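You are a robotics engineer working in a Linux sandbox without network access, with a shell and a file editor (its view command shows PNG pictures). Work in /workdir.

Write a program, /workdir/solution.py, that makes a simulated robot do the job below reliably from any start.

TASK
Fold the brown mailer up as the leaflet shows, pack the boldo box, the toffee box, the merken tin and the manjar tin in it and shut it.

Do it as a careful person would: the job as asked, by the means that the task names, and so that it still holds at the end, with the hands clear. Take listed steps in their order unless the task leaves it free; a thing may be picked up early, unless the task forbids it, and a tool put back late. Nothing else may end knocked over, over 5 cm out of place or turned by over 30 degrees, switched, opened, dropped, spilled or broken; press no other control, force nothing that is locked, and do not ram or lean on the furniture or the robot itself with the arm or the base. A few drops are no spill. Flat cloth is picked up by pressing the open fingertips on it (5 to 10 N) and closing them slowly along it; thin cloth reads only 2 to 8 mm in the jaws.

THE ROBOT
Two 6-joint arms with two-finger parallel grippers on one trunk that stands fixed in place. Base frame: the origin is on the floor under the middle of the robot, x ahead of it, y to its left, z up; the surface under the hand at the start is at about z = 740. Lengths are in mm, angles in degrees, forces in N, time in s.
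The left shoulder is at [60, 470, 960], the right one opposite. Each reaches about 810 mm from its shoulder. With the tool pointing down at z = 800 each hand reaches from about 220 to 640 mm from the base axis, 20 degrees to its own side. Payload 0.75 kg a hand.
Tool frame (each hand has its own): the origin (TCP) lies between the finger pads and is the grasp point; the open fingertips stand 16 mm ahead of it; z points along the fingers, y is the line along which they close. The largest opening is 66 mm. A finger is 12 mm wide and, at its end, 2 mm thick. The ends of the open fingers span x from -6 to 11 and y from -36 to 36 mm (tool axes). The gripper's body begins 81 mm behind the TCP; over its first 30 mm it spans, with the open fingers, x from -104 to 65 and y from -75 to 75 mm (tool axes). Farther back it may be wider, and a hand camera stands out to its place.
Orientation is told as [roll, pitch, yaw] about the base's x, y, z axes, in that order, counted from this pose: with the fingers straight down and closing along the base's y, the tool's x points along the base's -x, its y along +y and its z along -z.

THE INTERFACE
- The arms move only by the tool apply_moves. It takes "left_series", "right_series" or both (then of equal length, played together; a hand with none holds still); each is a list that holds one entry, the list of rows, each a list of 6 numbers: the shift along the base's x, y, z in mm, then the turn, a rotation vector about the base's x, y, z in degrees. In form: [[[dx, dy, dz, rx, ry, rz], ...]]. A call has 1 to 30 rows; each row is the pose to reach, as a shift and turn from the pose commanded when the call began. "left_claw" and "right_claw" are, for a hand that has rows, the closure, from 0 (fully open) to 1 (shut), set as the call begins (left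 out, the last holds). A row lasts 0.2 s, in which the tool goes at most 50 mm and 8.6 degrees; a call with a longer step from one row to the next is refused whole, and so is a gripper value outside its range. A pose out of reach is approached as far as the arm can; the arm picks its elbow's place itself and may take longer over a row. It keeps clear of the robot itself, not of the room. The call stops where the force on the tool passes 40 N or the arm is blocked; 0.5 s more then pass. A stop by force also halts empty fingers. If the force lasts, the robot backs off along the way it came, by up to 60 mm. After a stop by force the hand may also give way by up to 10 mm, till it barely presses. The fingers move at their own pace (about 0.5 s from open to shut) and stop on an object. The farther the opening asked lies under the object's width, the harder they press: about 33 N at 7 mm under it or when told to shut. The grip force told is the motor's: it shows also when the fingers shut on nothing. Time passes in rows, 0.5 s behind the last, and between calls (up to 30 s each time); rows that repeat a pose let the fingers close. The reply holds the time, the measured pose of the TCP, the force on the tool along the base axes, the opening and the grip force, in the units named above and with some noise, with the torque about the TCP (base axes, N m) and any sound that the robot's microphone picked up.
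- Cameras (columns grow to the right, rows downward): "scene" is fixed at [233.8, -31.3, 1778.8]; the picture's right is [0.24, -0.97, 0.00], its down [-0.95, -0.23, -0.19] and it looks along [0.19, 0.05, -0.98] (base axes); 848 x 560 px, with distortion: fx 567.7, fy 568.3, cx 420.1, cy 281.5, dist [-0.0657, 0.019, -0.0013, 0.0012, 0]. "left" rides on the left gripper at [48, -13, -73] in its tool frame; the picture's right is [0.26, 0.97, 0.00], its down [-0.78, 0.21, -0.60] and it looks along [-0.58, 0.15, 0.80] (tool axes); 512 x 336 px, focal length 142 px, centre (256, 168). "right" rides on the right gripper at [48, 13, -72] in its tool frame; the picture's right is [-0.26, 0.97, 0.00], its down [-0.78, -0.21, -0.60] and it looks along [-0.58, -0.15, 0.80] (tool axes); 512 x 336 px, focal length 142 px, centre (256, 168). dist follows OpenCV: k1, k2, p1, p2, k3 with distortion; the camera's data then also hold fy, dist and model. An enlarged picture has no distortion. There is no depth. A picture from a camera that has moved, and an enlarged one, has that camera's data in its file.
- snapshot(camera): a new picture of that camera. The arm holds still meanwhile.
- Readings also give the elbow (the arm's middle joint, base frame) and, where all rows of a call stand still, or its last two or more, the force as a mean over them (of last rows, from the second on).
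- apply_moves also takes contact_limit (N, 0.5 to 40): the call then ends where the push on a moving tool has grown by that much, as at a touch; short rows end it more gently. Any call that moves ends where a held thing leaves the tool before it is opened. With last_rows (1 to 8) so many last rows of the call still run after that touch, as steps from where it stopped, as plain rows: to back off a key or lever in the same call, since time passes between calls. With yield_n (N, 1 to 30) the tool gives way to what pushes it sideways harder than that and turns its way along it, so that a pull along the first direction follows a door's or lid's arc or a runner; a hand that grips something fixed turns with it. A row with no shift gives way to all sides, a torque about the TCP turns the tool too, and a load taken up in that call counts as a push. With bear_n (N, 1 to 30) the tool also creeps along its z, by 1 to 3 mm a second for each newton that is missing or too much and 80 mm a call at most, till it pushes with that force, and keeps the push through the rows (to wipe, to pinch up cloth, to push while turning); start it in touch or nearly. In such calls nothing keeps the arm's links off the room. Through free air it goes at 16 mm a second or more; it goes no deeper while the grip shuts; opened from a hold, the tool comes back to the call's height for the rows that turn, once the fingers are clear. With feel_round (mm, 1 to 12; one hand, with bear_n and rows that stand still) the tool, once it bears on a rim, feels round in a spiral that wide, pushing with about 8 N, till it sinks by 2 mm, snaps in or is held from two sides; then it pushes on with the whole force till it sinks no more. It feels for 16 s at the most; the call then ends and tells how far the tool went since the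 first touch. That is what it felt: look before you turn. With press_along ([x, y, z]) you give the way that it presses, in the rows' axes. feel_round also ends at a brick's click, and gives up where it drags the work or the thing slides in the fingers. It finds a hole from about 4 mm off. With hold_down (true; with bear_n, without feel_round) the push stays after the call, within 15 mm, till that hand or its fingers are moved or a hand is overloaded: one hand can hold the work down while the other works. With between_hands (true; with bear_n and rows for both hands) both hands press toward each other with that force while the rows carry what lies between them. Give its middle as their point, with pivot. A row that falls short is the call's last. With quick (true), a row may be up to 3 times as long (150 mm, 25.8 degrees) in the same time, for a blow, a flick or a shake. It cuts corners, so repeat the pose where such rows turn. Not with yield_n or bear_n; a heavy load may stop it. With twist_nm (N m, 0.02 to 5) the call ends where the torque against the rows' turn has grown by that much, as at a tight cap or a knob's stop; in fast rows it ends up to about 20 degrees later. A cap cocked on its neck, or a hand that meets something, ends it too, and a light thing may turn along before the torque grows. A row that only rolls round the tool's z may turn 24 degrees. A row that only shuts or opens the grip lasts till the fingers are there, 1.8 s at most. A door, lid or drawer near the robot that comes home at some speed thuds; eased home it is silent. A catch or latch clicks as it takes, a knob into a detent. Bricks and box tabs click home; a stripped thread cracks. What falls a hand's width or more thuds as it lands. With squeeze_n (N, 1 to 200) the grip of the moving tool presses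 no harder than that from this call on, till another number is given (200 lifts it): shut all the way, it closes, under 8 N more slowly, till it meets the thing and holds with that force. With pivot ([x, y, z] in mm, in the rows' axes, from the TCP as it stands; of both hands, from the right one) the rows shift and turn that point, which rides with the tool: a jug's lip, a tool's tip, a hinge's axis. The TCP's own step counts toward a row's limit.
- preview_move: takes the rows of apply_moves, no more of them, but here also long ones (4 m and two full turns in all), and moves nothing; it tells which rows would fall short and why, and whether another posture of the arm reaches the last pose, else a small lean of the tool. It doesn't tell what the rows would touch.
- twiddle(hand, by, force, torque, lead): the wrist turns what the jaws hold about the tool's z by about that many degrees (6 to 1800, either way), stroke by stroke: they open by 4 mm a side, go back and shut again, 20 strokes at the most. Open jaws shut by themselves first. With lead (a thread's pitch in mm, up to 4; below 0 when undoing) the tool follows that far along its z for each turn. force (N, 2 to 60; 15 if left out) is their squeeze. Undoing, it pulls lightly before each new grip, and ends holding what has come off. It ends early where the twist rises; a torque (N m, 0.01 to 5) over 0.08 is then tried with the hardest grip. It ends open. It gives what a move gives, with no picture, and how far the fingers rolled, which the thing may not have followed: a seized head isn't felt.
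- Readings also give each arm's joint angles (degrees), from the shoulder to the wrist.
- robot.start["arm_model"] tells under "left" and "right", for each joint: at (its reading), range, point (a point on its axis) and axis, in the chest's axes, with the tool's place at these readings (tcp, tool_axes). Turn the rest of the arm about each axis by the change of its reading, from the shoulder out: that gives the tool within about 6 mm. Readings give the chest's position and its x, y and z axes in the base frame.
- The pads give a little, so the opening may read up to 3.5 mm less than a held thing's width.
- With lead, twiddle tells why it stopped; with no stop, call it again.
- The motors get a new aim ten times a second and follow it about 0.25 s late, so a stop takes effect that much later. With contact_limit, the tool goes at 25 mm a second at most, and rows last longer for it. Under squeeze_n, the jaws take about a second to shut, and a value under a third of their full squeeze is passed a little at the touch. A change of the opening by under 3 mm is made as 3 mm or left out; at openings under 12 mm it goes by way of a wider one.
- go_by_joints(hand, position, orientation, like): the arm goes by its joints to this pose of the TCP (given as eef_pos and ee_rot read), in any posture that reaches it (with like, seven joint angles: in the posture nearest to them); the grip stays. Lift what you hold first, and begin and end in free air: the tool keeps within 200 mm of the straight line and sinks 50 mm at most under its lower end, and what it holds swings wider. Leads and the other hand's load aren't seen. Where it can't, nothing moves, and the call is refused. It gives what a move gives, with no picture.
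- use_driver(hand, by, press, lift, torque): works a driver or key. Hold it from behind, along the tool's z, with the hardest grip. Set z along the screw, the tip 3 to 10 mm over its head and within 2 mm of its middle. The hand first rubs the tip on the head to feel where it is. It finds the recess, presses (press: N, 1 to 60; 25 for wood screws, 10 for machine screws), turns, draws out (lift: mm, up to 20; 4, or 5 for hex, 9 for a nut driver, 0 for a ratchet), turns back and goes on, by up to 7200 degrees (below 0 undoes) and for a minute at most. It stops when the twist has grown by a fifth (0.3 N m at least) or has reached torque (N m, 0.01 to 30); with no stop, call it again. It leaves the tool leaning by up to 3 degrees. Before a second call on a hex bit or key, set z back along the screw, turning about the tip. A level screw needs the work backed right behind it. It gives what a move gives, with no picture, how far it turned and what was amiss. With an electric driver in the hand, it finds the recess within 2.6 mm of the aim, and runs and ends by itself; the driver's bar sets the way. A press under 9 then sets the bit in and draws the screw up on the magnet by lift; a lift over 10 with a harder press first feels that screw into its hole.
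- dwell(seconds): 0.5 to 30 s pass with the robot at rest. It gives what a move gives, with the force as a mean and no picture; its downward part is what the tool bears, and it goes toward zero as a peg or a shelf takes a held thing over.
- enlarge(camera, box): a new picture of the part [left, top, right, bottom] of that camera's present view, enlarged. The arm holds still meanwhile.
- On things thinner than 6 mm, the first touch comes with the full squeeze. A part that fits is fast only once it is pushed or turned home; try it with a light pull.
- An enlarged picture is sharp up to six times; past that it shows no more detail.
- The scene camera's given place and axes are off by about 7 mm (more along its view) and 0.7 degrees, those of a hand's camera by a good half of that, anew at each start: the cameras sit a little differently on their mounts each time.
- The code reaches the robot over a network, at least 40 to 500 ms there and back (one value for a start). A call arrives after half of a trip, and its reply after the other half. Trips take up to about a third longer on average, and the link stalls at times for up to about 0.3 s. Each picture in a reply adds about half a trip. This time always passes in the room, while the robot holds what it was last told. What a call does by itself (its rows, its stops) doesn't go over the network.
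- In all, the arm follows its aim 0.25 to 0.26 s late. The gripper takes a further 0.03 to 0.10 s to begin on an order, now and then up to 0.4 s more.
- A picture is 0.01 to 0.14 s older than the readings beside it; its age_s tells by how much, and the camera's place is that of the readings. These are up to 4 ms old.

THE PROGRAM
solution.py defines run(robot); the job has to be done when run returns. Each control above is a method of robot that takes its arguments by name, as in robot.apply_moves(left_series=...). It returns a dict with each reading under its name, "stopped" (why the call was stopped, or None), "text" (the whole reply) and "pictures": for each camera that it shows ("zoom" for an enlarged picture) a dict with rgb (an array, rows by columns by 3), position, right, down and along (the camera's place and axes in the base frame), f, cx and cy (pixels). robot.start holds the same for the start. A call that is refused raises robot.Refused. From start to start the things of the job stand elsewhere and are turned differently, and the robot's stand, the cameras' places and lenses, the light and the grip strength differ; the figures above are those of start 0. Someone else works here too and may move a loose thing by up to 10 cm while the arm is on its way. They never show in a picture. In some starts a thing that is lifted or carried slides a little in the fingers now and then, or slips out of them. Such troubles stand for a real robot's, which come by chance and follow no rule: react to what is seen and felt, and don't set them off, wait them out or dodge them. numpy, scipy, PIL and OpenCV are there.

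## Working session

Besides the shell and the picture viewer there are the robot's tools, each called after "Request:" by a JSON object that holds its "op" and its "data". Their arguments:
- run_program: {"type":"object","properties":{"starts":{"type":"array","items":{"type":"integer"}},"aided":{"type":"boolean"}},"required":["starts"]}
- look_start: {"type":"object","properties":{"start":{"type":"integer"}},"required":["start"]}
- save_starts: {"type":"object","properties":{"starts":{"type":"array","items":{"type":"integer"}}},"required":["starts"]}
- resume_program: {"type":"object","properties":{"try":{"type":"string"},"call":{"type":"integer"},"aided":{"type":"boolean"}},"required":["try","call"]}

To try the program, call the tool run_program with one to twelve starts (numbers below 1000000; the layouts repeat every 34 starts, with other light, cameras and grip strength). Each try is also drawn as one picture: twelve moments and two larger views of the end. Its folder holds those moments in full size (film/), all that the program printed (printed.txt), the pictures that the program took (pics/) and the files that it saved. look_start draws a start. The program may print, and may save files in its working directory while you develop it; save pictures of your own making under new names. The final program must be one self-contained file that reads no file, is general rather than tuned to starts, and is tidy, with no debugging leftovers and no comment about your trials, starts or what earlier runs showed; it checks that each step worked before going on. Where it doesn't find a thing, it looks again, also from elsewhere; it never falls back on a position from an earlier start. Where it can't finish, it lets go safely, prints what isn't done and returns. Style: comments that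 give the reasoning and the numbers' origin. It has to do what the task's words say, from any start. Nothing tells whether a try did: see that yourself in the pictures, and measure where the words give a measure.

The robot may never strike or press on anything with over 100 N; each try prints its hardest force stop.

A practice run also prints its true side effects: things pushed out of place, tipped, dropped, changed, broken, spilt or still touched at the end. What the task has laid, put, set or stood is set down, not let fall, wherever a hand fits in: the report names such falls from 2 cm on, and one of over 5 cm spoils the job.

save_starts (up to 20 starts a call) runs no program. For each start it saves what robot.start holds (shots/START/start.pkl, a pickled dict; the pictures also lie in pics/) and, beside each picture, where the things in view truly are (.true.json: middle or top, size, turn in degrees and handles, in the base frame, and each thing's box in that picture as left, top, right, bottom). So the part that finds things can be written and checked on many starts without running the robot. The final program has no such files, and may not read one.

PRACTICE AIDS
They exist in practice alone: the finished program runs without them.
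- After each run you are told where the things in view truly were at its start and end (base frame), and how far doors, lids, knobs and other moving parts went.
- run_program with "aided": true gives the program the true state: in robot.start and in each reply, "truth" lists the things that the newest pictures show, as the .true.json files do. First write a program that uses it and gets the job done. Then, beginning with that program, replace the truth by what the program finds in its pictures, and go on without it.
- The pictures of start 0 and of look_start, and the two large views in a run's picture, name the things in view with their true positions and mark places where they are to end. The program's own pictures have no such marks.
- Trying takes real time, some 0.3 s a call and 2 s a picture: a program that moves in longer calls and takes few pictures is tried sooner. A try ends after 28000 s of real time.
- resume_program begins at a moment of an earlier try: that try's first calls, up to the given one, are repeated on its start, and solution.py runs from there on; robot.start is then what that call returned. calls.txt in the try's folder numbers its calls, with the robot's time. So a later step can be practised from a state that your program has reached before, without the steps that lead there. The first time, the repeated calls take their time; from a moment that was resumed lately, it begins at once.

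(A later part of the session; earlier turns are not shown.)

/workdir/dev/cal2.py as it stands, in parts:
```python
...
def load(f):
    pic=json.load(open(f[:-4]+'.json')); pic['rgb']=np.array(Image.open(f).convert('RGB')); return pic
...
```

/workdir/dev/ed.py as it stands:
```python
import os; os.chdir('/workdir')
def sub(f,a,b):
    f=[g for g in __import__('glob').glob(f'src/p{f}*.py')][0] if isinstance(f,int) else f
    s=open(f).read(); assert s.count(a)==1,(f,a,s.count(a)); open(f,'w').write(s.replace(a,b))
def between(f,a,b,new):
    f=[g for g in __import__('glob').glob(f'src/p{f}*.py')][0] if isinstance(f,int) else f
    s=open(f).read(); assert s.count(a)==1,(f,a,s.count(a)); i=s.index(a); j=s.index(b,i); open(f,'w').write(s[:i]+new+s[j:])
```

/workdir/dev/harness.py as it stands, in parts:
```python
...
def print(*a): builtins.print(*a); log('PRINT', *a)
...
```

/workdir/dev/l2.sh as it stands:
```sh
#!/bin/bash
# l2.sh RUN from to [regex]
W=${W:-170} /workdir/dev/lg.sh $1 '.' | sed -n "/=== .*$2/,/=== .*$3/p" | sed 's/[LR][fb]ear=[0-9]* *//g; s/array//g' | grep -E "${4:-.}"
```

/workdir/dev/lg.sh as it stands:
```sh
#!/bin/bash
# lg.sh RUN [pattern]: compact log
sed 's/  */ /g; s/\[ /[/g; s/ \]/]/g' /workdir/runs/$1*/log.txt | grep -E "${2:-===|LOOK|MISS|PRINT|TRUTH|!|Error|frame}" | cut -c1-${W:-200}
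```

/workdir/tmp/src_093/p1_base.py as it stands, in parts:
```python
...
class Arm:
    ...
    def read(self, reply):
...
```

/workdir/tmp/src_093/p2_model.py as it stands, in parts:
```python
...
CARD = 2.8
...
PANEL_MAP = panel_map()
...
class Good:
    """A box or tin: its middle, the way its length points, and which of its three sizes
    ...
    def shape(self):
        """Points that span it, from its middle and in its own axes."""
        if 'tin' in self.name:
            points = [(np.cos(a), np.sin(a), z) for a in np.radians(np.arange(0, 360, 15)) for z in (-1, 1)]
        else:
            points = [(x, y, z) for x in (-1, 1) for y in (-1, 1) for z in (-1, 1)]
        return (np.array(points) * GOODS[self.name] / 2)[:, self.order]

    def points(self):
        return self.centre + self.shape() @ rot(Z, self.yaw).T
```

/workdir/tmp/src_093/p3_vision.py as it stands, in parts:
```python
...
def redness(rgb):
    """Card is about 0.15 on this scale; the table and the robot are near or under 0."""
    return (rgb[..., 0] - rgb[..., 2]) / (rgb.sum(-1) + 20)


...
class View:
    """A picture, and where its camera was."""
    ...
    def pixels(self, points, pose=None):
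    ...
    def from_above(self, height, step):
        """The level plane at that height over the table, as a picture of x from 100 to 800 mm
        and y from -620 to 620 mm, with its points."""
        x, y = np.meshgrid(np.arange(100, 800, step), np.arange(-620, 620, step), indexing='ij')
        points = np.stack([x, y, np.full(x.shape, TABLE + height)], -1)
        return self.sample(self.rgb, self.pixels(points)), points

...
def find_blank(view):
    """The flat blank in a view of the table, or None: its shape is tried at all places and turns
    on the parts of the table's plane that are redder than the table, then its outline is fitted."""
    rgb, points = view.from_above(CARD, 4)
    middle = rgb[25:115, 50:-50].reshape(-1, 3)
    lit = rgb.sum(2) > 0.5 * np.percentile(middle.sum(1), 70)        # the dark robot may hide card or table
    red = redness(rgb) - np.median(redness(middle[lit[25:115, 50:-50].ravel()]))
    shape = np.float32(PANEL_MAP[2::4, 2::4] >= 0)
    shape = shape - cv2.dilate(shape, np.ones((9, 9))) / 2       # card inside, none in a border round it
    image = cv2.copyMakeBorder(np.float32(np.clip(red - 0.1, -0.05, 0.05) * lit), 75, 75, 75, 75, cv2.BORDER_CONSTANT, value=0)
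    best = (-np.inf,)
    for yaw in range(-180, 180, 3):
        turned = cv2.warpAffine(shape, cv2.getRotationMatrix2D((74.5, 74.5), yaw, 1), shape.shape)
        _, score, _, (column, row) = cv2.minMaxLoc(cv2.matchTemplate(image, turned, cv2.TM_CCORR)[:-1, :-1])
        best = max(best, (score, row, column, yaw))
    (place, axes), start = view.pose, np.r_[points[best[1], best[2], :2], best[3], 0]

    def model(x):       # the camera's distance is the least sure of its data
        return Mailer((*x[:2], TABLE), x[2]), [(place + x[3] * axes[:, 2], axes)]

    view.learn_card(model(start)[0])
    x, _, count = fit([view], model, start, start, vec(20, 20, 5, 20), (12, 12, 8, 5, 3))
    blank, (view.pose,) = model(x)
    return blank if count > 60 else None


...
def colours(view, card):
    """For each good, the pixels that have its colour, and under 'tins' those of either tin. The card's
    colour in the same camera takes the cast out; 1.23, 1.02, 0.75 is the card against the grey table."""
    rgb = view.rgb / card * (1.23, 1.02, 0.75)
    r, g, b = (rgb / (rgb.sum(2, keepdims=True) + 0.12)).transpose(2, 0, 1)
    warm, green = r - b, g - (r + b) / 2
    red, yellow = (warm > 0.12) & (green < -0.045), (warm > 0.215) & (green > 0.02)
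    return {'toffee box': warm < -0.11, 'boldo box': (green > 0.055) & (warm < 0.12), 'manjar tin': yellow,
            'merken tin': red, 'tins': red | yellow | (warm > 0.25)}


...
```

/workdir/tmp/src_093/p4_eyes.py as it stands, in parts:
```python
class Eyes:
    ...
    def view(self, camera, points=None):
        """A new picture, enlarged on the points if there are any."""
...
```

```bash
cd /workdir && for d in runs/091_start* runs/093_start*; do echo "== $d"; sed 's/  */ /g; s/\[ /[/g; s/ \]/]/g' $d/log.txt | grep -B3 -A1 "heard: click" | grep -E "latch|click" | cut -c1-110 | awk '{printf "%s\n",$0}' ; done | head -120
```

```text
== runs/091_start0
[482] latch:1434 l [-33.9 86.9 15.6] e [1.1 -0.9 1.6] F [-5 5 4] w35 | tilt 0 [388.9 -3.9] -0.9 f=89 b=85 Lfea
[484] latch:1435 l [-33.8 89.3 15.6] e [1.2 -3.5 1.5] F [14 -16 1] w25 | tilt 0 [389. -4.9] -0.7 f=90 b=84 Lfe
[486] latch:1436 l [-34.2 97.1 18.4] e [0.7 -3.2 4.1] F [4 -7 -3] w9 | tilt 0 [388.7 -4.7] -0.5 f=91 b=85 Lfea
 ![487] heard: click, click
[488] latch:1439 l [-34.2 97.4 17.] e [0.8 -2.9 2.8] F [-3 2 17] w9 | tilt 0 [388.7 -4.7] -0.5 f=91 b=85 Lfear
[582] latch:1436 r [-38.1 -95.5 16.5] e [-3.1 4.8 2.3] F [11 15 -7] w8 | tilt 0 [387.7 -1.7] 0.0 f=88 b=87 Lfe
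[584] latch:1439 r [-38.3 -95.9 15.5] e [-3.3 4.4 1.3] F [-3 -1 14] w8 | tilt 0 [387.5 -1.9] -0.0 f=87 b=87 Lf
[586] latch:1439 r [-38.3 -96. 15.] e [-3.3 4.3 0.8] F [-4 -2 18] w8 | tilt 0 [387.5 -1.9] -0.0 f=87 b=87 Lfea
 ![587] heard: click, click
[588] latch:1439 r [-38.3 -95.7 14.4] e [-3.3 4.6 0.2] F [6 10 22] w8 | tilt 0 [387.5 -2.] -0.0 f=89 b=89 Lfea
== runs/091_start14
== runs/091_start20
[514] latch:1435 l [-34.2 91.8 19.4] e [0.8 -1. 5.4] F [1 -2 -2] w24 | tilt 0 [390. -2.5] -0.9 f=88 b=85 Lfear
[516] latch:1436 l [-31.9 98. 25.5] e [3.1 -2.3 11.3] F [1 -1 -5] w9 | tilt 1 [391.5 -3.9] -1.6 f=87 b=84 Lfea
[518] latch:1439 l [-31.7 98.8 22.1] e [3.3 -1.6 7.9] F [-2 2 12] w9 | tilt 0 [391.5 -3.2] -1.5 f=87 b=85 Lfea
 ![519] heard: click, click
[520] latch:1439 l [-31.7 98.8 21.6] e [3.3 -1.5 7.3] F [-3 3 17] w9 | tilt 0 [391.3 -3.1] -1.4 f=88 b=85 Lfea
[610] latch:1435 r [-35.7 -87. 15.9] e [-0.5 5.9 1.8] F [15 18 -7] w25 | tilt 0 [391.9 1.2] -1.9 f=88 b=88 Lfe
[612] latch:1436 r [-34.7 -95.1 18.7] e [0.4 5.2 4.5] F [10 12 -2] w8 | tilt 0 [392.3 1.1] -1.8 f=87 b=87 Lfea
[614] latch:1439 r [-34.7 -95.2 18.3] e [0.5 5.1 4.1] F [3 4 18] w8 | tilt 0 [392.3 1.1] -1.7 f=87 b=88 Lfear=
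 ![615] heard: click, click
[616] latch:1439 r [-34.6 -95.3 17.6] e [0.5 5. 3.4] F [0 1 22] w8 | tilt 0 [392.3 0.9] -1.7 f=88 b=88 Lfear=9
== runs/091_start23
== runs/091_start5
[493] latch:1435 l [-35.4 89.2 14.9] e [-0.4 -3.6 0.8] F [4 -6 -7] w25 | tilt 0 [389.4 -4.5] -0.6 f=88 b=86 Lf
[495] latch:1436 l [-34.6 97.1 18.2] e [0.4 -3.2 4.] F [3 -4 -4] w8 | tilt 0 [389.7 -4.4] -0.7 f=88 b=86 Lfear
[497] latch:1439 l [-34.3 97.3 17.3] e [0.7 -3. 3.1] F [2 -4 18] w8 | tilt 0 [389.7 -4.3] -0.7 f=88 b=86 Lfear
 ![498] heard: click, click
[499] latch:1439 l [-34.2 97.3 16.7] e [0.8 -3. 2.5] F [-2 0 20] w8 | tilt 0 [389.7 -4.2] -0.6 f=88 b=87 Lfear
[598] latch:1439 r [-33.8 -95.7 23.2] e [1.1 4.6 8.9] F [5 6 17] w8 | tilt 0 [389.6 -0.] -0.0 f=88 b=87 Lfear=
[600] latch:1439 r [-33.8 -95.8 23.] e [1.2 4.5 8.7] F [8 9 22] w8 | tilt 0 [389.6 -0.2] -0.1 f=87 b=87 Lfear=
[602] latch:1439 r [-33.9 -95.8 22.7] e [1.1 4.5 8.4] F [-1 2 25] w8 | tilt 0 [389.6 -0.2] -0.1 f=87 b=87 Lfea
 ![603] heard: click, click
[604] latch:1441 r [-29.3 -90.9 32.3] e [4.6 4.9 9.6] F [1 1 -8] w24 | tilt 0 [389.6 -0.2] -0.1 f=89 b=89 Lfea
== runs/091_start8
== runs/093_start10
== runs/093_start11
== runs/093_start12
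[467] latch:1494 l [-35.5 98.1 18.2] e [-0.7 -2.1 3.7] F [8 -10 -4] w8 
[468] latch:1497 l [-35.3 98.5 18.4] e [-0.4 -1.8 3.9] F [-5 5 20] w8 
[469] latch:1497 l [-35.2 98.6 18.3] e [-0.3 -1.7 3.8] F [-4 3 24] w8 
 ![470] heard: click, click
[470] latch:1497 l [-35.1 98.7 18.2] e [-0.2 -1.6 3.7] F [-8 7 30] w8 
== runs/093_start13
== runs/093_start15
[483] latch:1494 l [-34.5 97.9 17.2] e [0.4 -2.5 3.] F [2 -4 -4] w8 
[484] latch:1497 l [-34.9 98.5 15.4] e [0.1 -1.8 1.2] F [2 -3 16] w8 
[485] latch:1497 l [-34.8 98.6 15.2] e [0.2 -1.7 0.9] F [-3 2 20] w8 
 ![486] heard: click, click
[486] latch:1497 l [-34.8 98.6 15.] e [0.2 -1.7 0.7] F [-6 3 23] w8 
[564] latch:1494 r [-38.3 -96.3 17.2] e [-3.3 4. 3.] F [11 14 -6] w8 
[565] latch:1497 r [-38.7 -96.4 16.3] e [-3.7 3.9 2.] F [-1 2 17] w8 
[566] latch:1497 r [-38.6 -96.4 15.9] e [-3.6 3.9 1.6] F [4 8 20] w8 
 ![567] heard: click, click
[567] latch:1497 r [-38.3 -96.4 15.6] e [-3.3 3.9 1.3] F [5 7 23] w8 
== runs/093_start16
[499] latch:1492 l [-33.6 85.4 14.7] e [1.3 -2.4 0.7] F [-10 10 4] w34 
[500] latch:1493 l [-33.5 88.7 15.3] e [1.3 -4.2 1.2] F [5 -8 -1] w26 
[501] latch:1494 l [-33.1 96.8 18.] e [1.8 -3.6 3.8] F [4 -4 1] w9 
 ![502] heard: click, click
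[502] latch:1497 l [-33.1 96.8 16.8] e [1.8 -3.6 2.5] F [-1 -1 18] w9 
[606] latch:1497 r [-36.7 -95.9 15.3] e [-1.6 4.4 1.1] F [-5 -2 19] w8 
[607] latch:1497 r [-36.8 -96.1 15.] e [-1.6 4.3 0.8] F [6 10 22] w8 
[608] latch:1497 r [-36.8 -96.2 14.8] e [-1.7 4.1 0.6] F [-7 -4 25] w8 
 ![609] heard: click, click
[609] latch:1497 r [-36.6 -96.1 14.2] e [-1.5 4.3 0.] F [3 7 29] w8 
== runs/093_start2
== runs/093_start3
[466] latch:1493 l [-34.9 90.3 15.9] e [-0. -2.5 1.8] F [3 -6 -6] w25 
[467] latch:1494 l [-34.7 98.9 18.] e [0.3 -1.4 3.8] F [4 -5 -2] w8 
[468] latch:1497 l [-34.5 99. 17.1] e [0.4 -1.3 2.9] F [-6 6 19] w8 
 ![469] heard: click, click
[469] latch:1497 l [-34.6 98.9 16.7] e [0.4 -1.4 2.5] F [-6 5 22] w8 
[547] latch:1494 r [-36.6 -97.5 17.4] e [-1.5 2.8 3.1] F [8 11 -6] w8 
[548] latch:1497 r [-36.4 -97.8 17.] e [-1.3 2.5 2.8] F [1 3 17] w8 
[549] latch:1497 r [-36.5 -97.8 16.8] e [-1.4 2.6 2.5] F [-3 -2 20] w8 
 ![550] heard: click, click
[550] latch:1497 r [-36.5 -97.7 16.7] e [-1.4 2.7 2.4] F [-6 -3 25] w8 
== runs/093_start4
[494] latch:1494 l [-33.9 96.1 18.5] e [1. -4.2 4.3] F [9 -11 -2] w8 
[495] latch:1497 l [-34. 96. 18.] e [1. -4.3 3.8] F [-2 0 19] w8 
[496] latch:1497 l [-33.9 96. 17.3] e [1.1 -4.3 3.1] F [0 -3 22] w8 
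 ![497] heard: click, click
[497] latch:1497 l [-33.9 95.9 16.8] e [1.1 -4.4 2.6] F [5 -6 27] w8 
[576] latch:1497 r [-35.8 -96.8 17.3] e [-0.7 3.5 2.9] F [1 4 16] w8 
[577] latch:1497 r [-35.8 -96.8 17.1] e [-0.8 3.5 2.7] F [-2 0 21] w8 
[578] latch:1497 r [-36.1 -96.9 16.6] e [-1.1 3.4 2.2] F [-2 0 24] w8 
 ![579] heard: click, click
[579] latch:1497 r [-36.1 -96.9 16.5] e [-1.1 3.4 2.1] F [0 2 26] w8 
== runs/093_start6
== runs/093_start7
[529] latch:1492 l [-33.4 88.2 14.2] e [1.6 0.4 0.2] F [5 -4 5] w32 
[530] latch:1493 l [-35. 89.5 14.9] e [0. -3.3 0.8] F [12 -15 -6] w26 
[531] latch:1494 l [-35.7 95.7 18.6] e [-0.7 -4.6 4.4] F [7 -11 -3] w15 
 ![532] heard: click, click
[532] latch:1497 l [-35.8 99.4 13.7] e [-0.8 -0.9 -0.5] F [-1 -2 15] w9 
[683] latch:1497 r [-38. -94. 15.5] e [-3. 6.3 0.9] F [-5 -2 14] w9 
[684] latch:1497 r [-38. -94. 15.3] e [-3. 6.3 0.7] F [-1 0 18] w9 
[685] latch:1497 r [-38. -94.1 15.] e [-3.1 6.2 0.4] F [0 3 21] w9 
 ![686] heard: click, click
[686] latch:1497 r [-38. -94.2 14.8] e [-3.1 6.1 0.2] F [-1 2 23] w9 
== runs/093_start9
[474] latch:1493 l [-35.5 88.6 16.9] e [-0.5 -4.2 2.8] F [8 -11 0] w26 
[475] latch:1494 l [-35.3 97.2 19.6] e [-0.4 -3.1 5.4] F [0 -3 -3] w8 
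[476] latch:1497 l [-35.3 97.4 18.7] e [-0.3 -2.9 4.5] F [-1 0 18] w8 
 ![477] heard: click, click
[477] latch:1497 l [-35.3 97.3 18.2] e [-0.3 -2.9 4.] F [-6 4 21] w8 
[553] latch:1493 r [-36.6 -86.9 16.3] e [-1.6 5.9 2.2] F [12 16 0] w26 
[554] latch:1494 r [-36.7 -95.1 19.1] e [-1.7 5.2 4.8] F [6 8 -4] w8 
[555] latch:1497 r [-36.4 -95.1 18.] e [-1.4 5.2 3.7] F [-2 1 17] w9 
 ![556] heard: click, click
[556] latch:1497 r [-36.4 -95.1 17.5] e [-1.4 5.2 3.2] F [-6 -2 21] w9 
```

```bash
cd /workdir && W=200 dev/lg.sh 093_start7 'manjar' | head -14;  W=170 dev/l2.sh 093_start7 'packing the manjar' 'zzz' | head -24; cat runs/093_start11/log.txt | tail -8 | cut -c1-200
```

```text
[3] GOOD manjar tin scene (array([555. , -202.6, 755.]), 211, (0, 1, 2)) miss 1.3 true [558.4 -203.4 755.] -35 tilt 0 
[74] GOOD manjar tin hand (array([546.7, -213. , 755.]), 152, (0, 1, 2)) miss 1.4 true [546.8 -216.5 755.] -35 tilt 0 
=== packing the manjar tin: call 764, t 0, real 1301
[769] GOOD manjar tin hand (array([447.1, -423.1, 755.]), 205, (0, 1, 2)) miss 3.8 true [450.3 -428.8 755.] -35 tilt 0 
[771] GOOD manjar tin scene None miss 5.0 true [415.3 -508.8 755.] -39 tilt 0 
[775] GOOD manjar tin hand (array([411.6, -499. , 755.]), 185, (0, 1, 2)) miss 3.8 true [415.3 -508.8 755.] -39 tilt 0 
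[779] GOOD manjar tin hand (array([413.1, -503.7, 755.]), 184, (0, 1, 2)) miss 2.7 true [415.3 -508.8 755.] -39 tilt 0 
[784] GOOD manjar tin hand (array([412.6, -500.6, 755.]), 195, (0, 1, 2)) miss 4.9 true [415.3 -508.8 755.] -39 tilt 0 
[786] GOOD manjar tin scene None miss 5.0 true [415.3 -508.8 755.] -39 tilt 0 
[790] GOOD manjar tin hand (array([413. , -498.2, 755.]), 176, (0, 1, 2)) miss 3.7 true [415.3 -508.8 755.] -39 tilt 0 
[794] GOOD manjar tin hand (array([412.8, -503.8, 755.]), 171, (0, 1, 2)) miss 1.8 true [415.3 -508.8 755.] -39 tilt 0 
[799] GOOD manjar tin hand (array([410.8, -501.6, 755.]), 109, (0, 1, 2)) miss 4.6 true [415.3 -508.8 755.] -39 tilt 0 
[801] GOOD manjar tin scene None miss 5.0 true [415.3 -508.8 755.] -39 tilt 0 
[805] GOOD manjar tin hand (array([411.5, -499.8, 755.]), 165, (0, 1, 2)) miss 3.5 true [415.3 -508.8 755.] -39 tilt 0 
=== packing the manjar tin: call 764, t 0, real 1301
[768] pick:1077 r [38. -426.2 85.2] e [-1.5 -1.3 -0.8] F [2 1 5] w66 
[769] GOOD manjar tin hand (([447.1, -423.1, 755.]), 205, (0, 1, 2)) miss 3.8 true [450.3 -428.8 755.] -35 tilt 0 
[771] GOOD manjar tin scene None miss 5.0 true [415.3 -508.8 755.] -39 tilt 0 
[774] search:1049 r [4.2 -302.5 248.] e [-2.1 -2.7 0.3] F [-9 -5 -4] w66 
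[775] GOOD manjar tin hand (([411.6, -499. , 755.]), 185, (0, 1, 2)) miss 3.8 true [415.3 -508.8 755.] -39 tilt 0 
[778] search:1049 r [40.5 -330.8 217.9] e [-3.9 -0.8 -8.6] F [2 1 -5] w66 
[779] GOOD manjar tin hand (([413.1, -503.7, 755.]), 184, (0, 1, 2)) miss 2.7 true [415.3 -508.8 755.] -39 tilt 0 
[783] pick:1077 r [0. -503.1 84.6] e [-2.1 0.3 -1.4] F [2 0 5] w66 
[784] GOOD manjar tin hand (([412.6, -500.6, 755.]), 195, (0, 1, 2)) miss 4.9 true [415.3 -508.8 755.] -39 tilt 0 
[786] GOOD manjar tin scene None miss 5.0 true [415.3 -508.8 755.] -39 tilt 0 
[789] search:1049 r [4.6 -303. 248.4] e [-1.6 -3.2 0.7] F [-8 -6 -3] w66 
[790] GOOD manjar tin hand (([413. , -498.2, 755.]), 176, (0, 1, 2)) miss 3.7 true [415.3 -508.8 755.] -39 tilt 0 
[793] search:1049 r [41. -331.7 218.5] e [-3.4 -1.7 -8.1] F [0 0 -5] w66 
[794] GOOD manjar tin hand (([412.8, -503.8, 755.]), 171, (0, 1, 2)) miss 1.8 true [415.3 -508.8 755.] -39 tilt 0 
[798] pick:1077 r [0.2 -503.8 85.1] e [-1.7 -0.3 -0.9] F [3 1 5] w66 
[799] GOOD manjar tin hand (([410.8, -501.6, 755.]), 109, (0, 1, 2)) miss 4.6 true [415.3 -508.8 755.] -39 tilt 0 
[801] GOOD manjar tin scene None miss 5.0 true [415.3 -508.8 755.] -39 tilt 0 
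[804] search:1049 r [3.7 -302.7 248.1] e [-2.5 -2.9 0.5] F [-10 -5 -4] w66 
[805] GOOD manjar tin hand (([411.5, -499.8, 755.]), 165, (0, 1, 2)) miss 3.5 true [415.3 -508.8 755.] -39 tilt 0 
[809] pick:1077 r [-1.3 -499. 85.2] e [-1.9 0.6 -0.8] F [1 2 4] w66 
[810] GOOD manjar tin hand None miss 5.0 true [415.3 -508.8 755.] -39 tilt 0 
[812] GOOD manjar tin scene None miss 5.0 true [415.3 -508.8 755.] -39 tilt 0 
[815] search:1049 r [4.6 -302.3 248.5] e [-1.7 -2.5 0.8] F [-9 -5 -4] w66 
=== making room: call 0, t 0, real 0
PRINT Not done: making room, and all after it (the mailer is out of view).
```

```bash
cd /workdir && ls runs/093_start11 runs/093_start11/pics; cat runs/093_start11/calls.txt | cut -c1-200
```

```text
runs/093_start11:
calls.txt
film
film.png
log.txt
marks.pkl
pics
printed.txt
solution.py

runs/093_start11/pics:
000_left.json
000_left.png
000_right.json
000_right.png
000_scene.json
000_scene.png
003_scene.json
003_scene.png
006_scene.json
006_scene.png
1 2.1 s go_by_joints
2 4.6 s go_by_joints
3 4.8 s snapshot
4 7.0 s go_by_joints
5 8.6 s go_by_joints
6 8.9 s snapshot
```

```bash
cd /workdir && cat > tmp/v1.py <<'E'
import cv2,numpy as np,glob
a=[cv2.imread(f'runs/093_start11/pics/{k}_scene.png') for k in ('003','006')]
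cv2.imwrite('tmp/a.png',np.hstack(a))
fs=sorted(glob.glob('runs/093_start7/pics/7[67]*'))+sorted(glob.glob('runs/093_start7/pics/78*')); print([f.split('/')[-1] for f in fs if f.endswith('png')])
E
python3 tmp/v1.py; ls runs/093_start7/pics | wc -l; ls runs/093_start7/good* | head -30 | tr '\n' ' '
```

```text
['760_zoom.png', '761_zoom.png', '778_zoom.png', '779_zoom.png', '780_zoom.png', '785_left.png']
444
runs/093_start7/good_bol_0003.pkl runs/093_start7/good_bol_0062.pkl runs/093_start7/good_bol_0745.pkl runs/093_start7/good_man_0003.pkl runs/093_start7/good_man_0074.pkl runs/093_start7/good_man_0769.pkl runs/093_start7/good_man_0771.pkl runs/093_start7/good_man_0775.pkl runs/093_start7/good_man_0779.pkl runs/093_start7/good_man_0784.pkl runs/093_start7/good_man_0786.pkl runs/093_start7/good_man_0790.pkl runs/093_start7/good_man_0794.pkl runs/093_start7/good_man_0799.pkl runs/093_start7/good_man_0801.pkl runs/093_start7/good_man_0805.pkl runs/093_start7/good_man_0810.pkl runs/093_start7/good_man_0812.pkl runs/093_start7/good_man_0816.pkl runs/093_start7/good_man_0820.pkl runs/093_start7/good_man_0825.pkl runs/093_start7/good_man_0827.pkl runs/093_start7/good_man_0831.pkl runs/093_start7/good_man_0835.pkl runs/093_start7/good_man_0840.pkl runs/093_start7/good_man_0842.pkl runs/093_start7/good_man_0846.pkl runs/093_start7/good_man_0850.pkl runs/093_start7/good_man_0862.pkl runs/093_start7/good_man_0864.pkl 
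```

View /workdir/tmp/a.png

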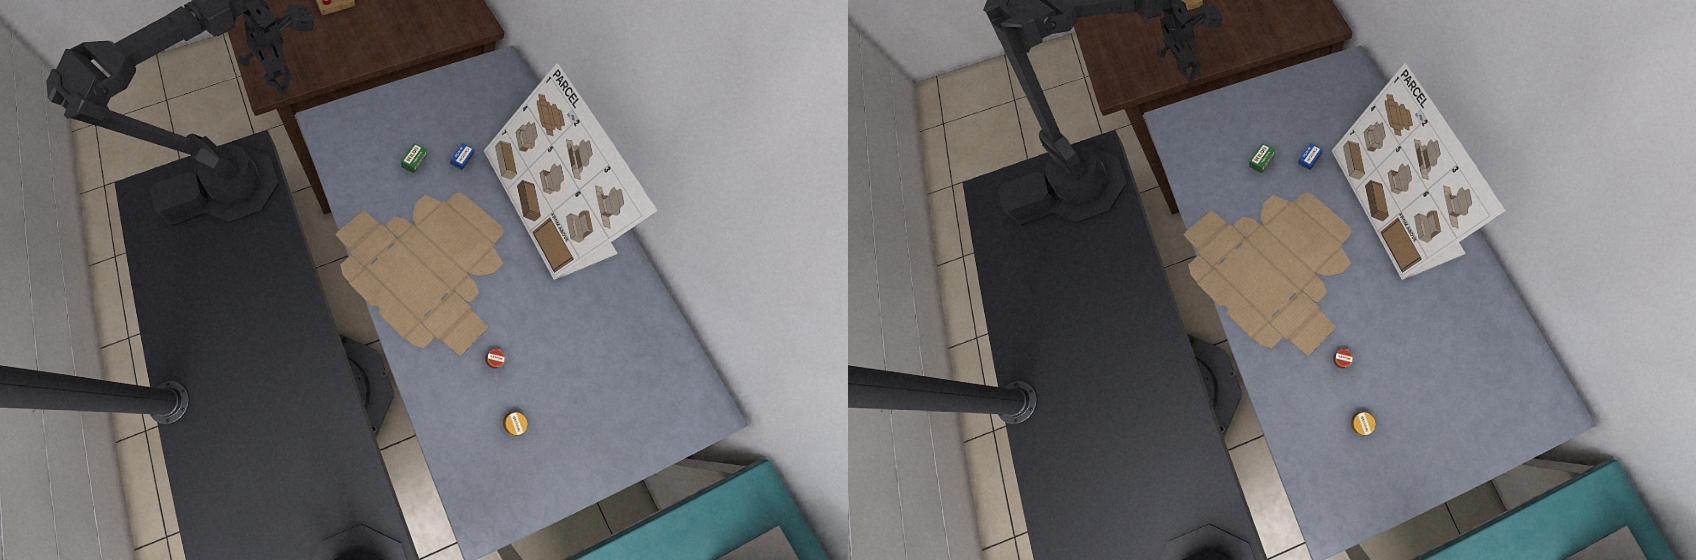

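```bash
cd /workdir && cat dev/t7.py; cat dev/gd.py; cat > tmp/v2.py <<'E'
import cv2,numpy as np,pickle
ims=[]
for k in ('0769','0784','0794','0810'):
    d=pickle.load(open(f'runs/093_start7/good_man_{k}.pkl','rb')); im=cv2.imdecode(d['views'][0][1],1)[...,::-1]; ims.append(im); print(d['card'])
d=pickle.load(open(f'runs/093_start7/good_man_0771.pkl','rb')); sc=cv2.imdecode(d['views'][0][1],1)[...,::-1]
cv2.imwrite('tmp/a.png',np.hstack([np.vstack([np.hstack(ims[:2]),np.hstack(ims[2:])]),cv2.copyMakeBorder(sc[:,300:],0,112,0,0,0)]))
E
python3 tmp/v2.py
```

```text
exec(open('off.py').read()); import json,time,os
from PIL import Image
for n in range(36):
    v=View(start(n)['pictures']['scene']); m=find_blank(v); T={t['name']:t for t in json.load(open(f'/workdir/shots/{n}/pics/000_scene.true.json'))['things']}
    t=T.get('brown mailer'); print(n, m and t and (m.origin[:2]-t['centre'][:2], round(m.yaw-t['yaw']-90)), end=' | ')
for f in sorted(glob.glob('../runs/09[01]*/pics/003_scene.png')):
    pic=json.load(open(f[:-4]+'.json')); pic['rgb']=np.array(Image.open(f).convert('RGB')); m=find_blank(View(pic)); print(f, m and (m.origin,m.yaw))
"""gd.py RUNGLOB [pic]: find_good on recorded views"""
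exec(open('/workdir/dev/lk.py').read().split("if __name__")[0])
import os
tiles=[]; E=[]
for f in sorted(sum((glob.glob(f'/workdir/runs/{g}*/good_*.pkl') for g in sys.argv[1].split(',')),[])):
    d=load(f); v=d['views'][0]; far=v.pose[0][2]>1400
    if far!=bool(os.environ.get('FAR')) or not d['true'] or os.environ.get('ONLY','') not in d['name']: continue
    t0=time.time(); g,miss=find_good(v,d['name'],d['card'],d['floor']); true=Good(d['name'],d['true'][0],d['true'][1])
    e=g and (g.centre-true.centre)[:2]; bad=g is None or miss>2.5 or np.linalg.norm(e)>4
    if g is not None: E.append(np.r_[e,miss])
    if bad or not os.environ.get('Q'): print(f[14:-4],f'{miss:.1f}',e,g and ('' if g.round else f'{(g.yaw-true.yaw+90)%180-90:.0f}'),g and 'T'*(g.order[2]!=2),f'{time.time()-t0:.1f}s','' if d['true'][3] else 'stale')
    if bad or not os.environ.get('Q'):
        P=v.pixels(true.points()); c=(P.min(0)+P.max(0))/2; r=max(np.ptp(P,axis=0))*0.9; k=150/r; M=np.float32([[k,0,150-k*c[0]],[0,k,150-k*c[1]]])
        im=cv2.warpAffine(np.uint8(v.rgb.clip(0,255)),M,(300,300))
        for patch in coloured_patches(v,d['name'],d['card']): cv2.polylines(im,[np.int32((patch-c)*k+150)],True,(255,0,255))
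        cv2.polylines(im,[cv2.convexHull(np.int32((P-c)*k+150))],True,(0,255,0)); tiles.append(im)
print('n',len(E),'rms',np.sqrt(np.mean(np.square(E),0)),'max',np.abs(E).max(0))
tiles=tiles[:15]; tiles+=[np.zeros((300,300,3),'u1')]*(-len(tiles)%5)
if tiles: cv2.imwrite('/workdir/tmp/v.png',np.vstack([np.hstack(tiles[i:i+5]) for i in range(0,len(tiles),5)])[...,::-1])
[227.58513 182.78839 146.929  ]
[227.58513 182.78839 146.929  ]
[227.58513 182.78839 146.929  ]
[227.58513 182.78839 146.929  ]
```

View /workdir/tmp/a.png

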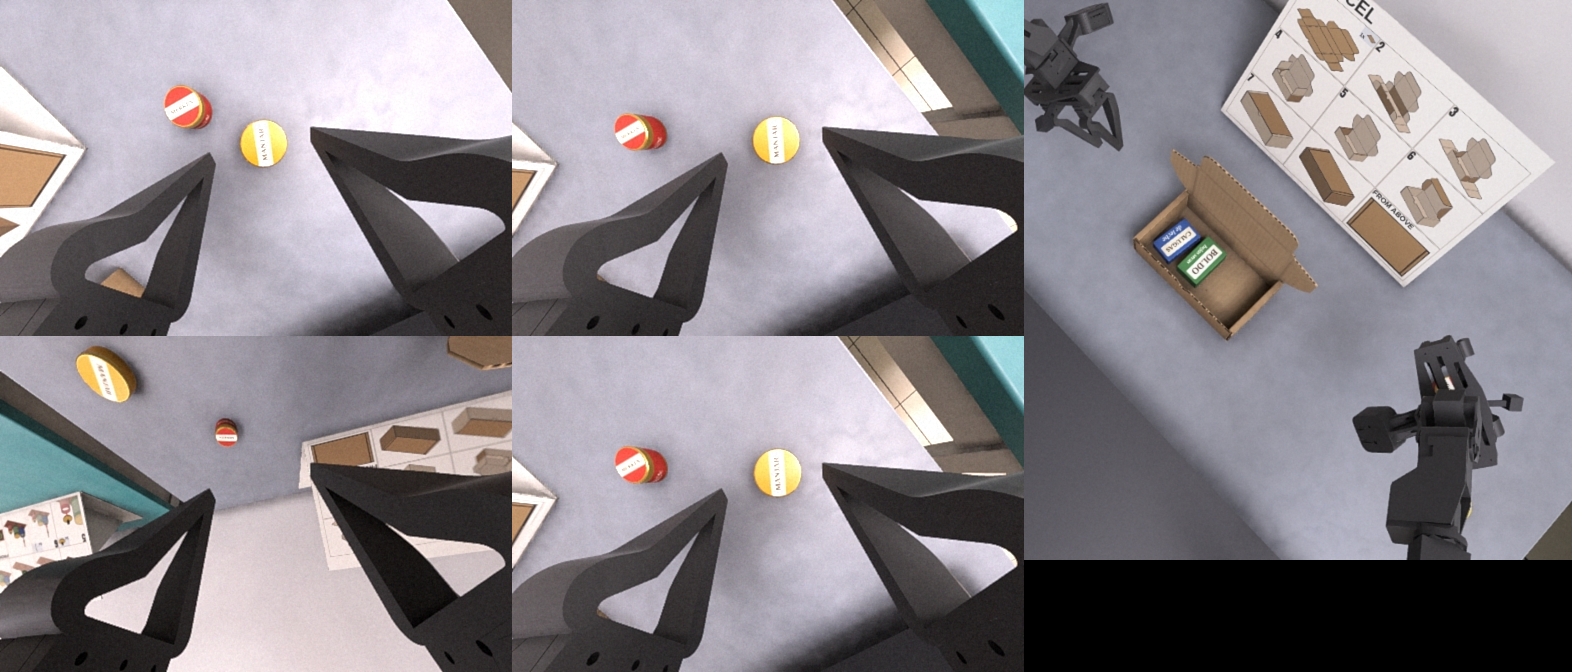

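```bash
cd /workdir/dev && cat lk.py | head -30; Q=1 timeout 500 python3 gd.py 093 2>&1 | tail -40 | cut -c1-150
```

```text
import pickle, glob, sys, time, numpy as np
exec(''.join(open(f).read() for f in sorted(glob.glob('/workdir/src/p*.py'))))
np.set_printoptions(precision=1, suppress=True, linewidth=200)
def load(f):
    d=pickle.load(open(f,'rb')); d['views']=[View(dict(p,rgb=cv2.imdecode(b,1)),pose) for p,b,pose in d['views']]
    for k in ('guess','true'):
        if 'look' in f and d[k]: d[k]=Mailer(*d[k])
    return d
def draw(v,ms,size=(640,420),poses=None):
    im=np.ascontiguousarray(np.uint8(v.rgb.clip(0,255)))
    for k,(m,c) in enumerate(ms):
        pose=poses[k] if poses and poses[k] else v.pose
        P=v.pixels(m.outline(pose[0])[m.shows(pose[0]),0],pose)
        for p in P: cv2.circle(im,tuple(np.int32(p*8)),12,c,-1,cv2.LINE_AA,3)
    k=min(size[0]/im.shape[1],size[1]/im.shape[0]); im=cv2.resize(im,None,fx=k,fy=k,interpolation=cv2.INTER_AREA); out=np.zeros((size[1],size[0],3),'u1'); out[:im.shape[0],:im.shape[1]]=im
    return out
if __name__=='__main__':
    rows=[]
    for c in sys.argv[2:]:
        d=load(glob.glob(f'/workdir/runs/{sys.argv[1]}*/look_{int(c):04d}.pkl')[0]); rows.append(np.hstack([draw(v,[(d['true'] or d['guess'],(0,255,0))]) for v in d['views']]))
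    cv2.imwrite('/workdir/tmp/v.png',np.vstack(rows)[...,::-1])
093_start7/good_man_0933 4.6 [-5.3  7. ]   0.0s 
093_start7/good_man_0939 3.5 [-2.5  9.2]   0.0s 
093_start7/good_man_0943 1.9 [-2.3  4.9]   0.0s 
093_start7/good_man_0955 4.8 [-2.9  8.1]   0.0s 
093_start7/good_man_0961 3.7 [-4.2  9.4]   0.0s 
093_start7/good_man_0965 2.2 [-2.6  5.6]   0.0s 
093_start7/good_man_0970 4.6 [-2.8  7.4]   0.0s 
093_start7/good_man_0976 4.7 [-3.4 12.6]   0.0s 
093_start7/good_man_0980 2.8 [-2.6  5.9]   0.0s 
093_start7/good_man_0985 5.0 None None None 0.0s 
093_start7/good_man_0991 3.4 [-3.6  8.8]   0.0s 
093_start7/good_man_0996 5.0 None None None 0.1s 
093_start7/good_man_1002 3.9 [-3.2 11.2]   0.0s 
093_start7/good_man_1006 2.3 [-2.6  5.5]   0.0s 
093_start7/good_man_1011 4.8 [-8.1  4.6]   0.0s 
093_start7/good_man_1017 4.3 [-2.6 11.1]   0.0s 
093_start7/good_man_1021 2.1 [-2.3  5.2]   0.0s 
093_start7/good_man_1026 4.9 [-5.1  7.9]   0.0s 
093_start7/good_man_1032 3.4 [-2.9  8.2]   0.0s 
093_start7/good_man_1044 4.5 [-3.6  7.8]   0.0s 
093_start7/good_man_1050 3.7 [-3.5  9.7]   0.0s 
093_start7/good_man_1054 2.8 [-2.4  5.5]   0.0s 
093_start7/good_man_1059 4.8 [-5.7  7.7]   0.0s 
093_start7/good_man_1065 4.0 [-3.4  9.5]   0.0s 
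093_start7/good_man_1069 2.0 [-2.4  5. ]   0.0s 
093_start7/good_man_1074 3.8 [-6.3  5.2]   0.0s 
093_start7/good_man_1080 3.5 [-2.7  8.9]   0.0s 
093_start7/good_man_1084 3.0 [-3.1  6.3]   0.0s 
093_start7/good_man_1089 5.0 None None None 0.0s 
093_start7/good_man_1095 3.9 [-2.3  9.8]   0.0s 
093_start7/good_man_1099 2.3 [-2.2  4.9]   0.0s 
093_start7/good_man_1104 4.0 [-5.7  6.4]   0.0s 
093_start7/good_man_1110 3.2 [-2.4  8.1]   0.0s 
093_start7/good_man_1115 4.8 [-7.  7.]   0.0s 
093_start7/good_man_1121 3.7 [-4.4  9.4]   0.0s 
093_start7/good_man_1125 2.0 [-3.   4.8]   0.0s 
093_start7/good_tof_0048 1.0 [-10.8  -3.3] -0  0.0s 
093_start7/good_tof_0051 1.0 [-10.   -3.1] 0  0.0s 
093_start9/good_man_0634 1.3 [-3.2  2.8]   0.0s 
n 125 rms [3.1 5.6 2.8] max [10.8 12.6  5. ]
```

```bash
cd /workdir/dev && cat > col.py <<'E'
"""colour statistics on the true tops of goods and elsewhere"""
exec(open('/workdir/dev/lk.py').read().split("if __name__")[0])
import collections,os
seen=set(); pts=collections.defaultdict(list)
for f in sorted(glob.glob('/workdir/runs/09[0-9]*/good_*.pkl')):
    key=(f.split('/')[3],f.split('/')[4][:8])
    d=pickle.load(open(f,'rb')); far=d['views'][0][2][0][2]>1400
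    if not d['true'] or not d['true'][3] or d['true'][2]>5 or sum(k[:2]==key and k[2]==far for k in seen)>1: continue
    seen.add((*key,far,f)); d=load(f); v=d['views'][0]
    g=Good(d['name'],d['true'][0],d['true'][1]); P=v.pixels(g.points()[g.points()[:,2]>g.centre[2]]); c=P.mean(0); P=c+(P-c)*0.7
    m=np.zeros(v.rgb.shape[:2],'u1'); cv2.fillConvexPoly(m,cv2.convexHull(np.int32(P)),1)
    rgb=v.rgb[m>0]/d['card']*(1.23,1.02,0.75); r,gg,b=(rgb/(rgb.sum(1,keepdims=True)+0.12)).T
    w,gr=r-b,gg-(r+b)/2; col=np.hypot(w,2*gr); k=col>np.percentile(col,55) if len(col) else []
    if len(col)>20: pts[d['name'],far].append((np.median(w[k]),np.median(gr[k]),np.median(v.rgb[m>0][k],0),f[14:-4]))
for (n,far),L in pts.items():
    A=np.array([l[:2] for l in L]); print(n,'scene' if far else 'hand',len(L),'warm',np.percentile(A[:,0],[0,10,50,100]).round(3).tolist(),'green',np.percentile(A[:,1],[0,10,50,100]).round(3).tolist())
    if 'manjar' in n:
        for l in sorted(L,key=lambda l:l[0])[:6]: print('    ',round(l[0],3),round(l[1],3),l[2],l[3])
E
timeout 500 python3 col.py; Q=1 timeout 500 python3 gd.py 093 2>&1 | grep -v start7/good_man | cut -c1-150
```

```text
boldo box scene 26 warm [0.019, 0.024, 0.032, 0.042] green [0.081, 0.094, 0.105, 0.135]
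boldo box hand 36 warm [0.014, 0.025, 0.033, 0.05] green [0.062, 0.07, 0.082, 0.15]
manjar tin scene 28 warm [0.033, 0.236, 0.302, 0.369] green [0.002, 0.04, 0.05, 0.081]
     0.033 0.002 [51.9 49.6 51.3] 093_start7/good_man_0771
     0.231 0.076 [252.9 223.9 111. ] 093_start3/good_man_0003
     0.234 0.081 [253.9 235.8 117.8] 093_start15/good_man_0003
     0.237 0.07 [253.5 224.2 118.7] 090_start14/good_man_0003
     0.238 0.07 [253.7 223.9 118.6] 092_start14/good_man_0003
     0.238 0.07 [253.7 224.  118.4] 091_start14/good_man_0003
manjar tin hand 30 warm [0.213, 0.32, 0.377, 0.425] green [0.04, 0.046, 0.051, 0.103]
     0.213 0.103 [253.8 241.2 122.7] 093_start7/good_man_0769
     0.292 0.065 [254.5 209.3  89.9] 093_start15/good_man_0643
     0.292 0.09 [253.5 213.4  88.2] 093_start7/good_man_0074
     0.323 0.046 [210.9 171.9  80.4] 092_start23/good_man_0074
     0.325 0.057 [236.6 179.9  72. ] 093_start3/good_man_0626
     0.331 0.044 [212.9 171.5  78.2] 091_start23/good_man_0085
merken tin scene 27 warm [0.255, 0.287, 0.328, 0.397] green [-0.16, -0.156, -0.132, -0.098]
merken tin hand 32 warm [0.341, 0.396, 0.492, 0.566] green [-0.229, -0.222, -0.202, -0.141]
toffee box scene 27 warm [-0.181, -0.175, -0.146, -0.106] green [-0.025, -0.022, -0.017, -0.01]
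toffee box hand 36 warm [-0.194, -0.132, -0.093, 0.076] green [-0.031, -0.02, -0.015, 0.013]
093_start10/good_man_0070 1.5 [1.3 4.5]   0.0s 
093_start13/good_tof_0049 2.0 [-2.2 -4.2] 2  0.0s 
093_start15/good_man_0643 2.8 [-4.6  2.8]   0.1s 
093_start16/good_man_0074 1.9 [-0.5  4.8]   0.0s 
093_start2/good_mer_0072 1.5 [-0.8  4.5]   0.0s 
093_start3/good_man_0626 2.3 [-1.   4.2]   0.0s 
093_start4/good_bol_0054 1.1 [-5.3 -3.4] -0  0.0s 
093_start7/good_bol_0062 1.3 [-7.   0.2] -1  0.0s 
093_start7/good_tof_0048 1.0 [-10.8  -3.3] -0  0.0s 
093_start7/good_tof_0051 1.0 [-10.   -3.1] 0  0.0s 
093_start9/good_man_0634 1.3 [-3.2  2.8]   0.1s 
n 125 rms [3.1 5.6 2.8] max [10.8 12.6  5. ]
```

```bash
cd /workdir/dev && cat > /tmp/e.py <<'E'
exec(open('/workdir/dev/ed.py').read())
sub(3,"(warm > 0.215) & (green > 0.02)","(warm > np.maximum(0.12, 0.24 - 1.3 * green)) & (green > 0.02)")
sub(3,"    red, yellow = ","    # Overexposure turns the yellow paler and greener.\n    red, yellow = ")
E
python3 /tmp/e.py; Q=1 timeout 500 python3 gd.py 093_start7 2>&1 | tail -12| cut -c1-150; cat > t9.py <<'E'
exec(open('off.py').read()); import json,time,os
from PIL import Image
for f in ['../runs/093_start11/pics/003_scene.png','../runs/093_start11/pics/006_scene.png']:
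    pic=json.load(open(f[:-4]+'.json')); pic['rgb']=np.array(Image.open(f).convert('RGB')); view=View(pic)
    rgb, points = view.from_above(CARD, 4)
    middle = rgb[25:115, 50:-50].reshape(-1, 3)
    lit = rgb.sum(2) > 0.5 * np.percentile(middle.sum(1), 70)
    red = redness(rgb) - np.median(redness(middle[lit[25:115, 50:-50].ravel()]))
    print(np.median(redness(middle[lit[25:115, 50:-50].ravel()])))
    cv2.imwrite('../tmp/a.png',cv2.resize(np.hstack([rgb[...,::-1],np.dstack([128+np.clip(red - 0.1, -0.05, 0.05)*lit*2500]*3)]),None,fx=2,fy=2))
    _fit=fit
    def fit(*a): r=_fit(*a); print(a[2],r); return r
    try: print(find_blank(view))
    except Failed as e: print(e)
    fit=_fit
E
python3 t9.py
```

```text
093_start7/good_man_1084 1.4 [-2.6  4.1]   0.0s 
093_start7/good_man_1089 2.5 [-4.8  5.2]   0.0s 
093_start7/good_man_1095 2.2 [-2.   6.6]   0.0s 
093_start7/good_man_1099 1.3 [-2.3  3.9]   0.0s 
093_start7/good_man_1104 2.3 [-5.5  4.1]   0.0s 
093_start7/good_man_1110 2.1 [-2.6  6.4]   0.0s 
093_start7/good_man_1115 2.5 [-3.5  4.7]   0.0s 
093_start7/good_man_1121 2.0 [-3.1  7.1]   0.0s 
093_start7/good_man_1125 1.3 [-2.6  4.1]   0.0s 
093_start7/good_tof_0048 1.0 [-10.8  -3.3] -0  0.0s 
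093_start7/good_tof_0051 1.0 [-10.   -3.1] 0  0.0s 
n 73 rms [3.8 5.4 2.1] max [10.8  7.4  3.6]
0.032434583
[ 100.    0. -144.    0.] (array([ 102. ,    3.7, -144.3,   14.6]), array([1.6, 2.2, 0.4, 9.4]), 21)
None
0.03184124
the mailer is out of view[ WARN:0@0.352] global loadsave.cpp:1063 imwrite_ Unsupported depth image for selected encoder is fallbacked to CV_8U.
```

View /workdir/tmp/a.png

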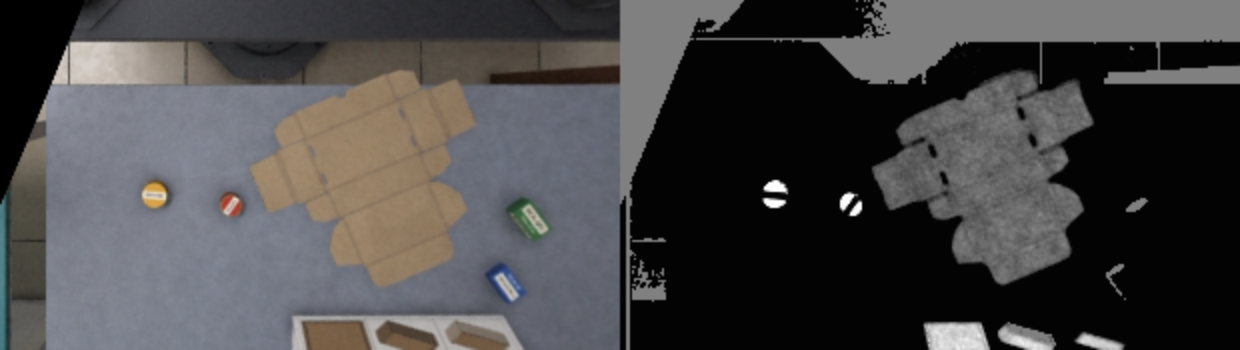

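```bash
cd /workdir/dev && cat > /tmp/e.py <<'E'
exec(open('/workdir/dev/ed.py').read())
between(3,"    middle = rgb[25:115, 50:-50].reshape(-1, 3)\n","    shape = np.float32(PANEL_MAP",
'''    middle = np.s_[25:115, 50:-50]
    lit = rgb.sum(2) > 0.5 * np.percentile(rgb[middle].sum(2), 70)       # the dark robot may hide card or table
    table, card = np.percentile(redness(rgb[middle][lit[middle]]), (20, 88))      # the blank covers 30% of the middle
    red = np.clip((redness(rgb) - table) / max(card - table, 0.1) - 0.6, -0.3, 0.3)
''')
sub(3,"np.float32(np.clip(red - 0.1, -0.05, 0.05) * lit)","np.float32(red * lit)")
sub(3,"    (place, axes), start = view.pose, np.r_[points[best[1]","    if best[0] <= 0:\n        return None\n    (place, axes), start = view.pose, np.r_[points[best[1]")
E
python3 /tmp/e.py; sed -i 's#09\[01\]\*/pics/003#09[0-9]*/pics/003#; s#print(f, m and (m.origin,m.yaw))#print(f[8:20], m and (m.origin[:2],round(m.yaw)),end=" | ")#' t7.py; timeout 500 python3 t7.py
```

```text
0 (array([-2.1,  0.7]), 0) | 1 (array([19.1,  3.7]), 0) | 2 (array([-3.7, -9.1]), 0) | 3 (array([ 0.8, -6.2]), 0) | 4 (array([10.9, -5. ]), 0) | 5 (array([ 1.1, -7.3]), 0) | 6 (array([ 5.6, -8.1]), -1) | 7 (array([11.1,  9.5]), 0) | 8 (array([17.7,  8.3]), 0) | 9 (array([10.6, -1. ]), 0) | 10 (array([3.2, 9.2]), 0) | 11 (array([5.7, 4.5]), 0) | 12 (array([-2.5, -1.5]), 1) | 13 (array([15.7, -7.3]), 1) | 14 (array([ 4. , -9.9]), -1) | 15 (array([  6.5, -12. ]), 1) | 16 (array([11.4, -1. ]), 0) | 17 (array([  1.4, -11.2]), 1) | 18 (array([12.6, -7.1]), 0) | 19 (array([1.1, 1.4]), 0) | 20 (array([ -4.6, -20.3]), 0) | 21 (array([ 3.7, 12.6]), 1) | 22 (array([-12.9, -12.4]), 0) | 23 (array([-4.9,  3.9]), -1) | 24 (array([ 7.7, -2.5]), 1) | 25 (array([  1.9, -16.7]), 0) | 26 (array([-11.8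,   6.4]), 1) | 27 (array([ -8.2, -10.8]), -1) | 28 (array([1.2, 2.1]), 0) | 29 (array([-0.4, -6.2]), 0) | 30 (array([  2.5, -16.7]), 1) | 31 (array([ 5.5, -8.2]), 0) | 32 (array([-9.5, -9.9]), 1) | 33 (array([-12.8,  -7.4]), 1) | 34 (array([4.8, 0.6]), 0) | 35 (array([-0.6,  1.1]), 1) | 090_start0/p (array([344.9,  40.9]), -36) | 090_start14/ (array([337.2,   6.9]), -15) | 090_start20/ (array([308.3, -18.3]), 0) | 090_start23/ (array([353.2,  -7.2]), -7) | 091_start0/p (array([344.9,  40.9]), -36) | 091_start14/ (array([337.2,   6.9]), -15) | 091_start20/ (array([308.3, -18.3]), 0) | 091_start23/ (array([353.2,  -7.2]), -7) | 091_start5/p (array([283.1, 127.8]), -18) | 091_start8/p (array([277.6, 114.4]), -19) | 092_start14/ (array([337.2,   6.9]), -15) | 092_start22/ (array([349.1,  23.6]), 18) | 092_start23/ (array([353.2,  -7.2]), -7) | 092_start25/ (array([285.9, -56.6]), -6) | 092_start33/ (array([322.5,  69.4]), 12) | 092_start8/p (array([277.6, 114.4]), -19) | 093_start10/ (array([365.1, -76.8]), 30) | 093_start11/ (array([389.6, 103.6]), 23) | 093_start12/ (array([240.6, -44.4]), -22) | 093_start13/ (array([342.8,  47.8]), -12) | 093_start16/ (array([337.5,  83.1]), -18) | 093_start2/p (array([284.3, 141.9]), -17) | 093_start3/p (array([301.8,  88.8]), -19) | 093_start4/p (array([ 314.8, -151.9]), -28) | 093_start6/p (array([275.6,  13.7]), 12) | 093_start7/p (array([320.1, -86.5]), 3) | 
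```

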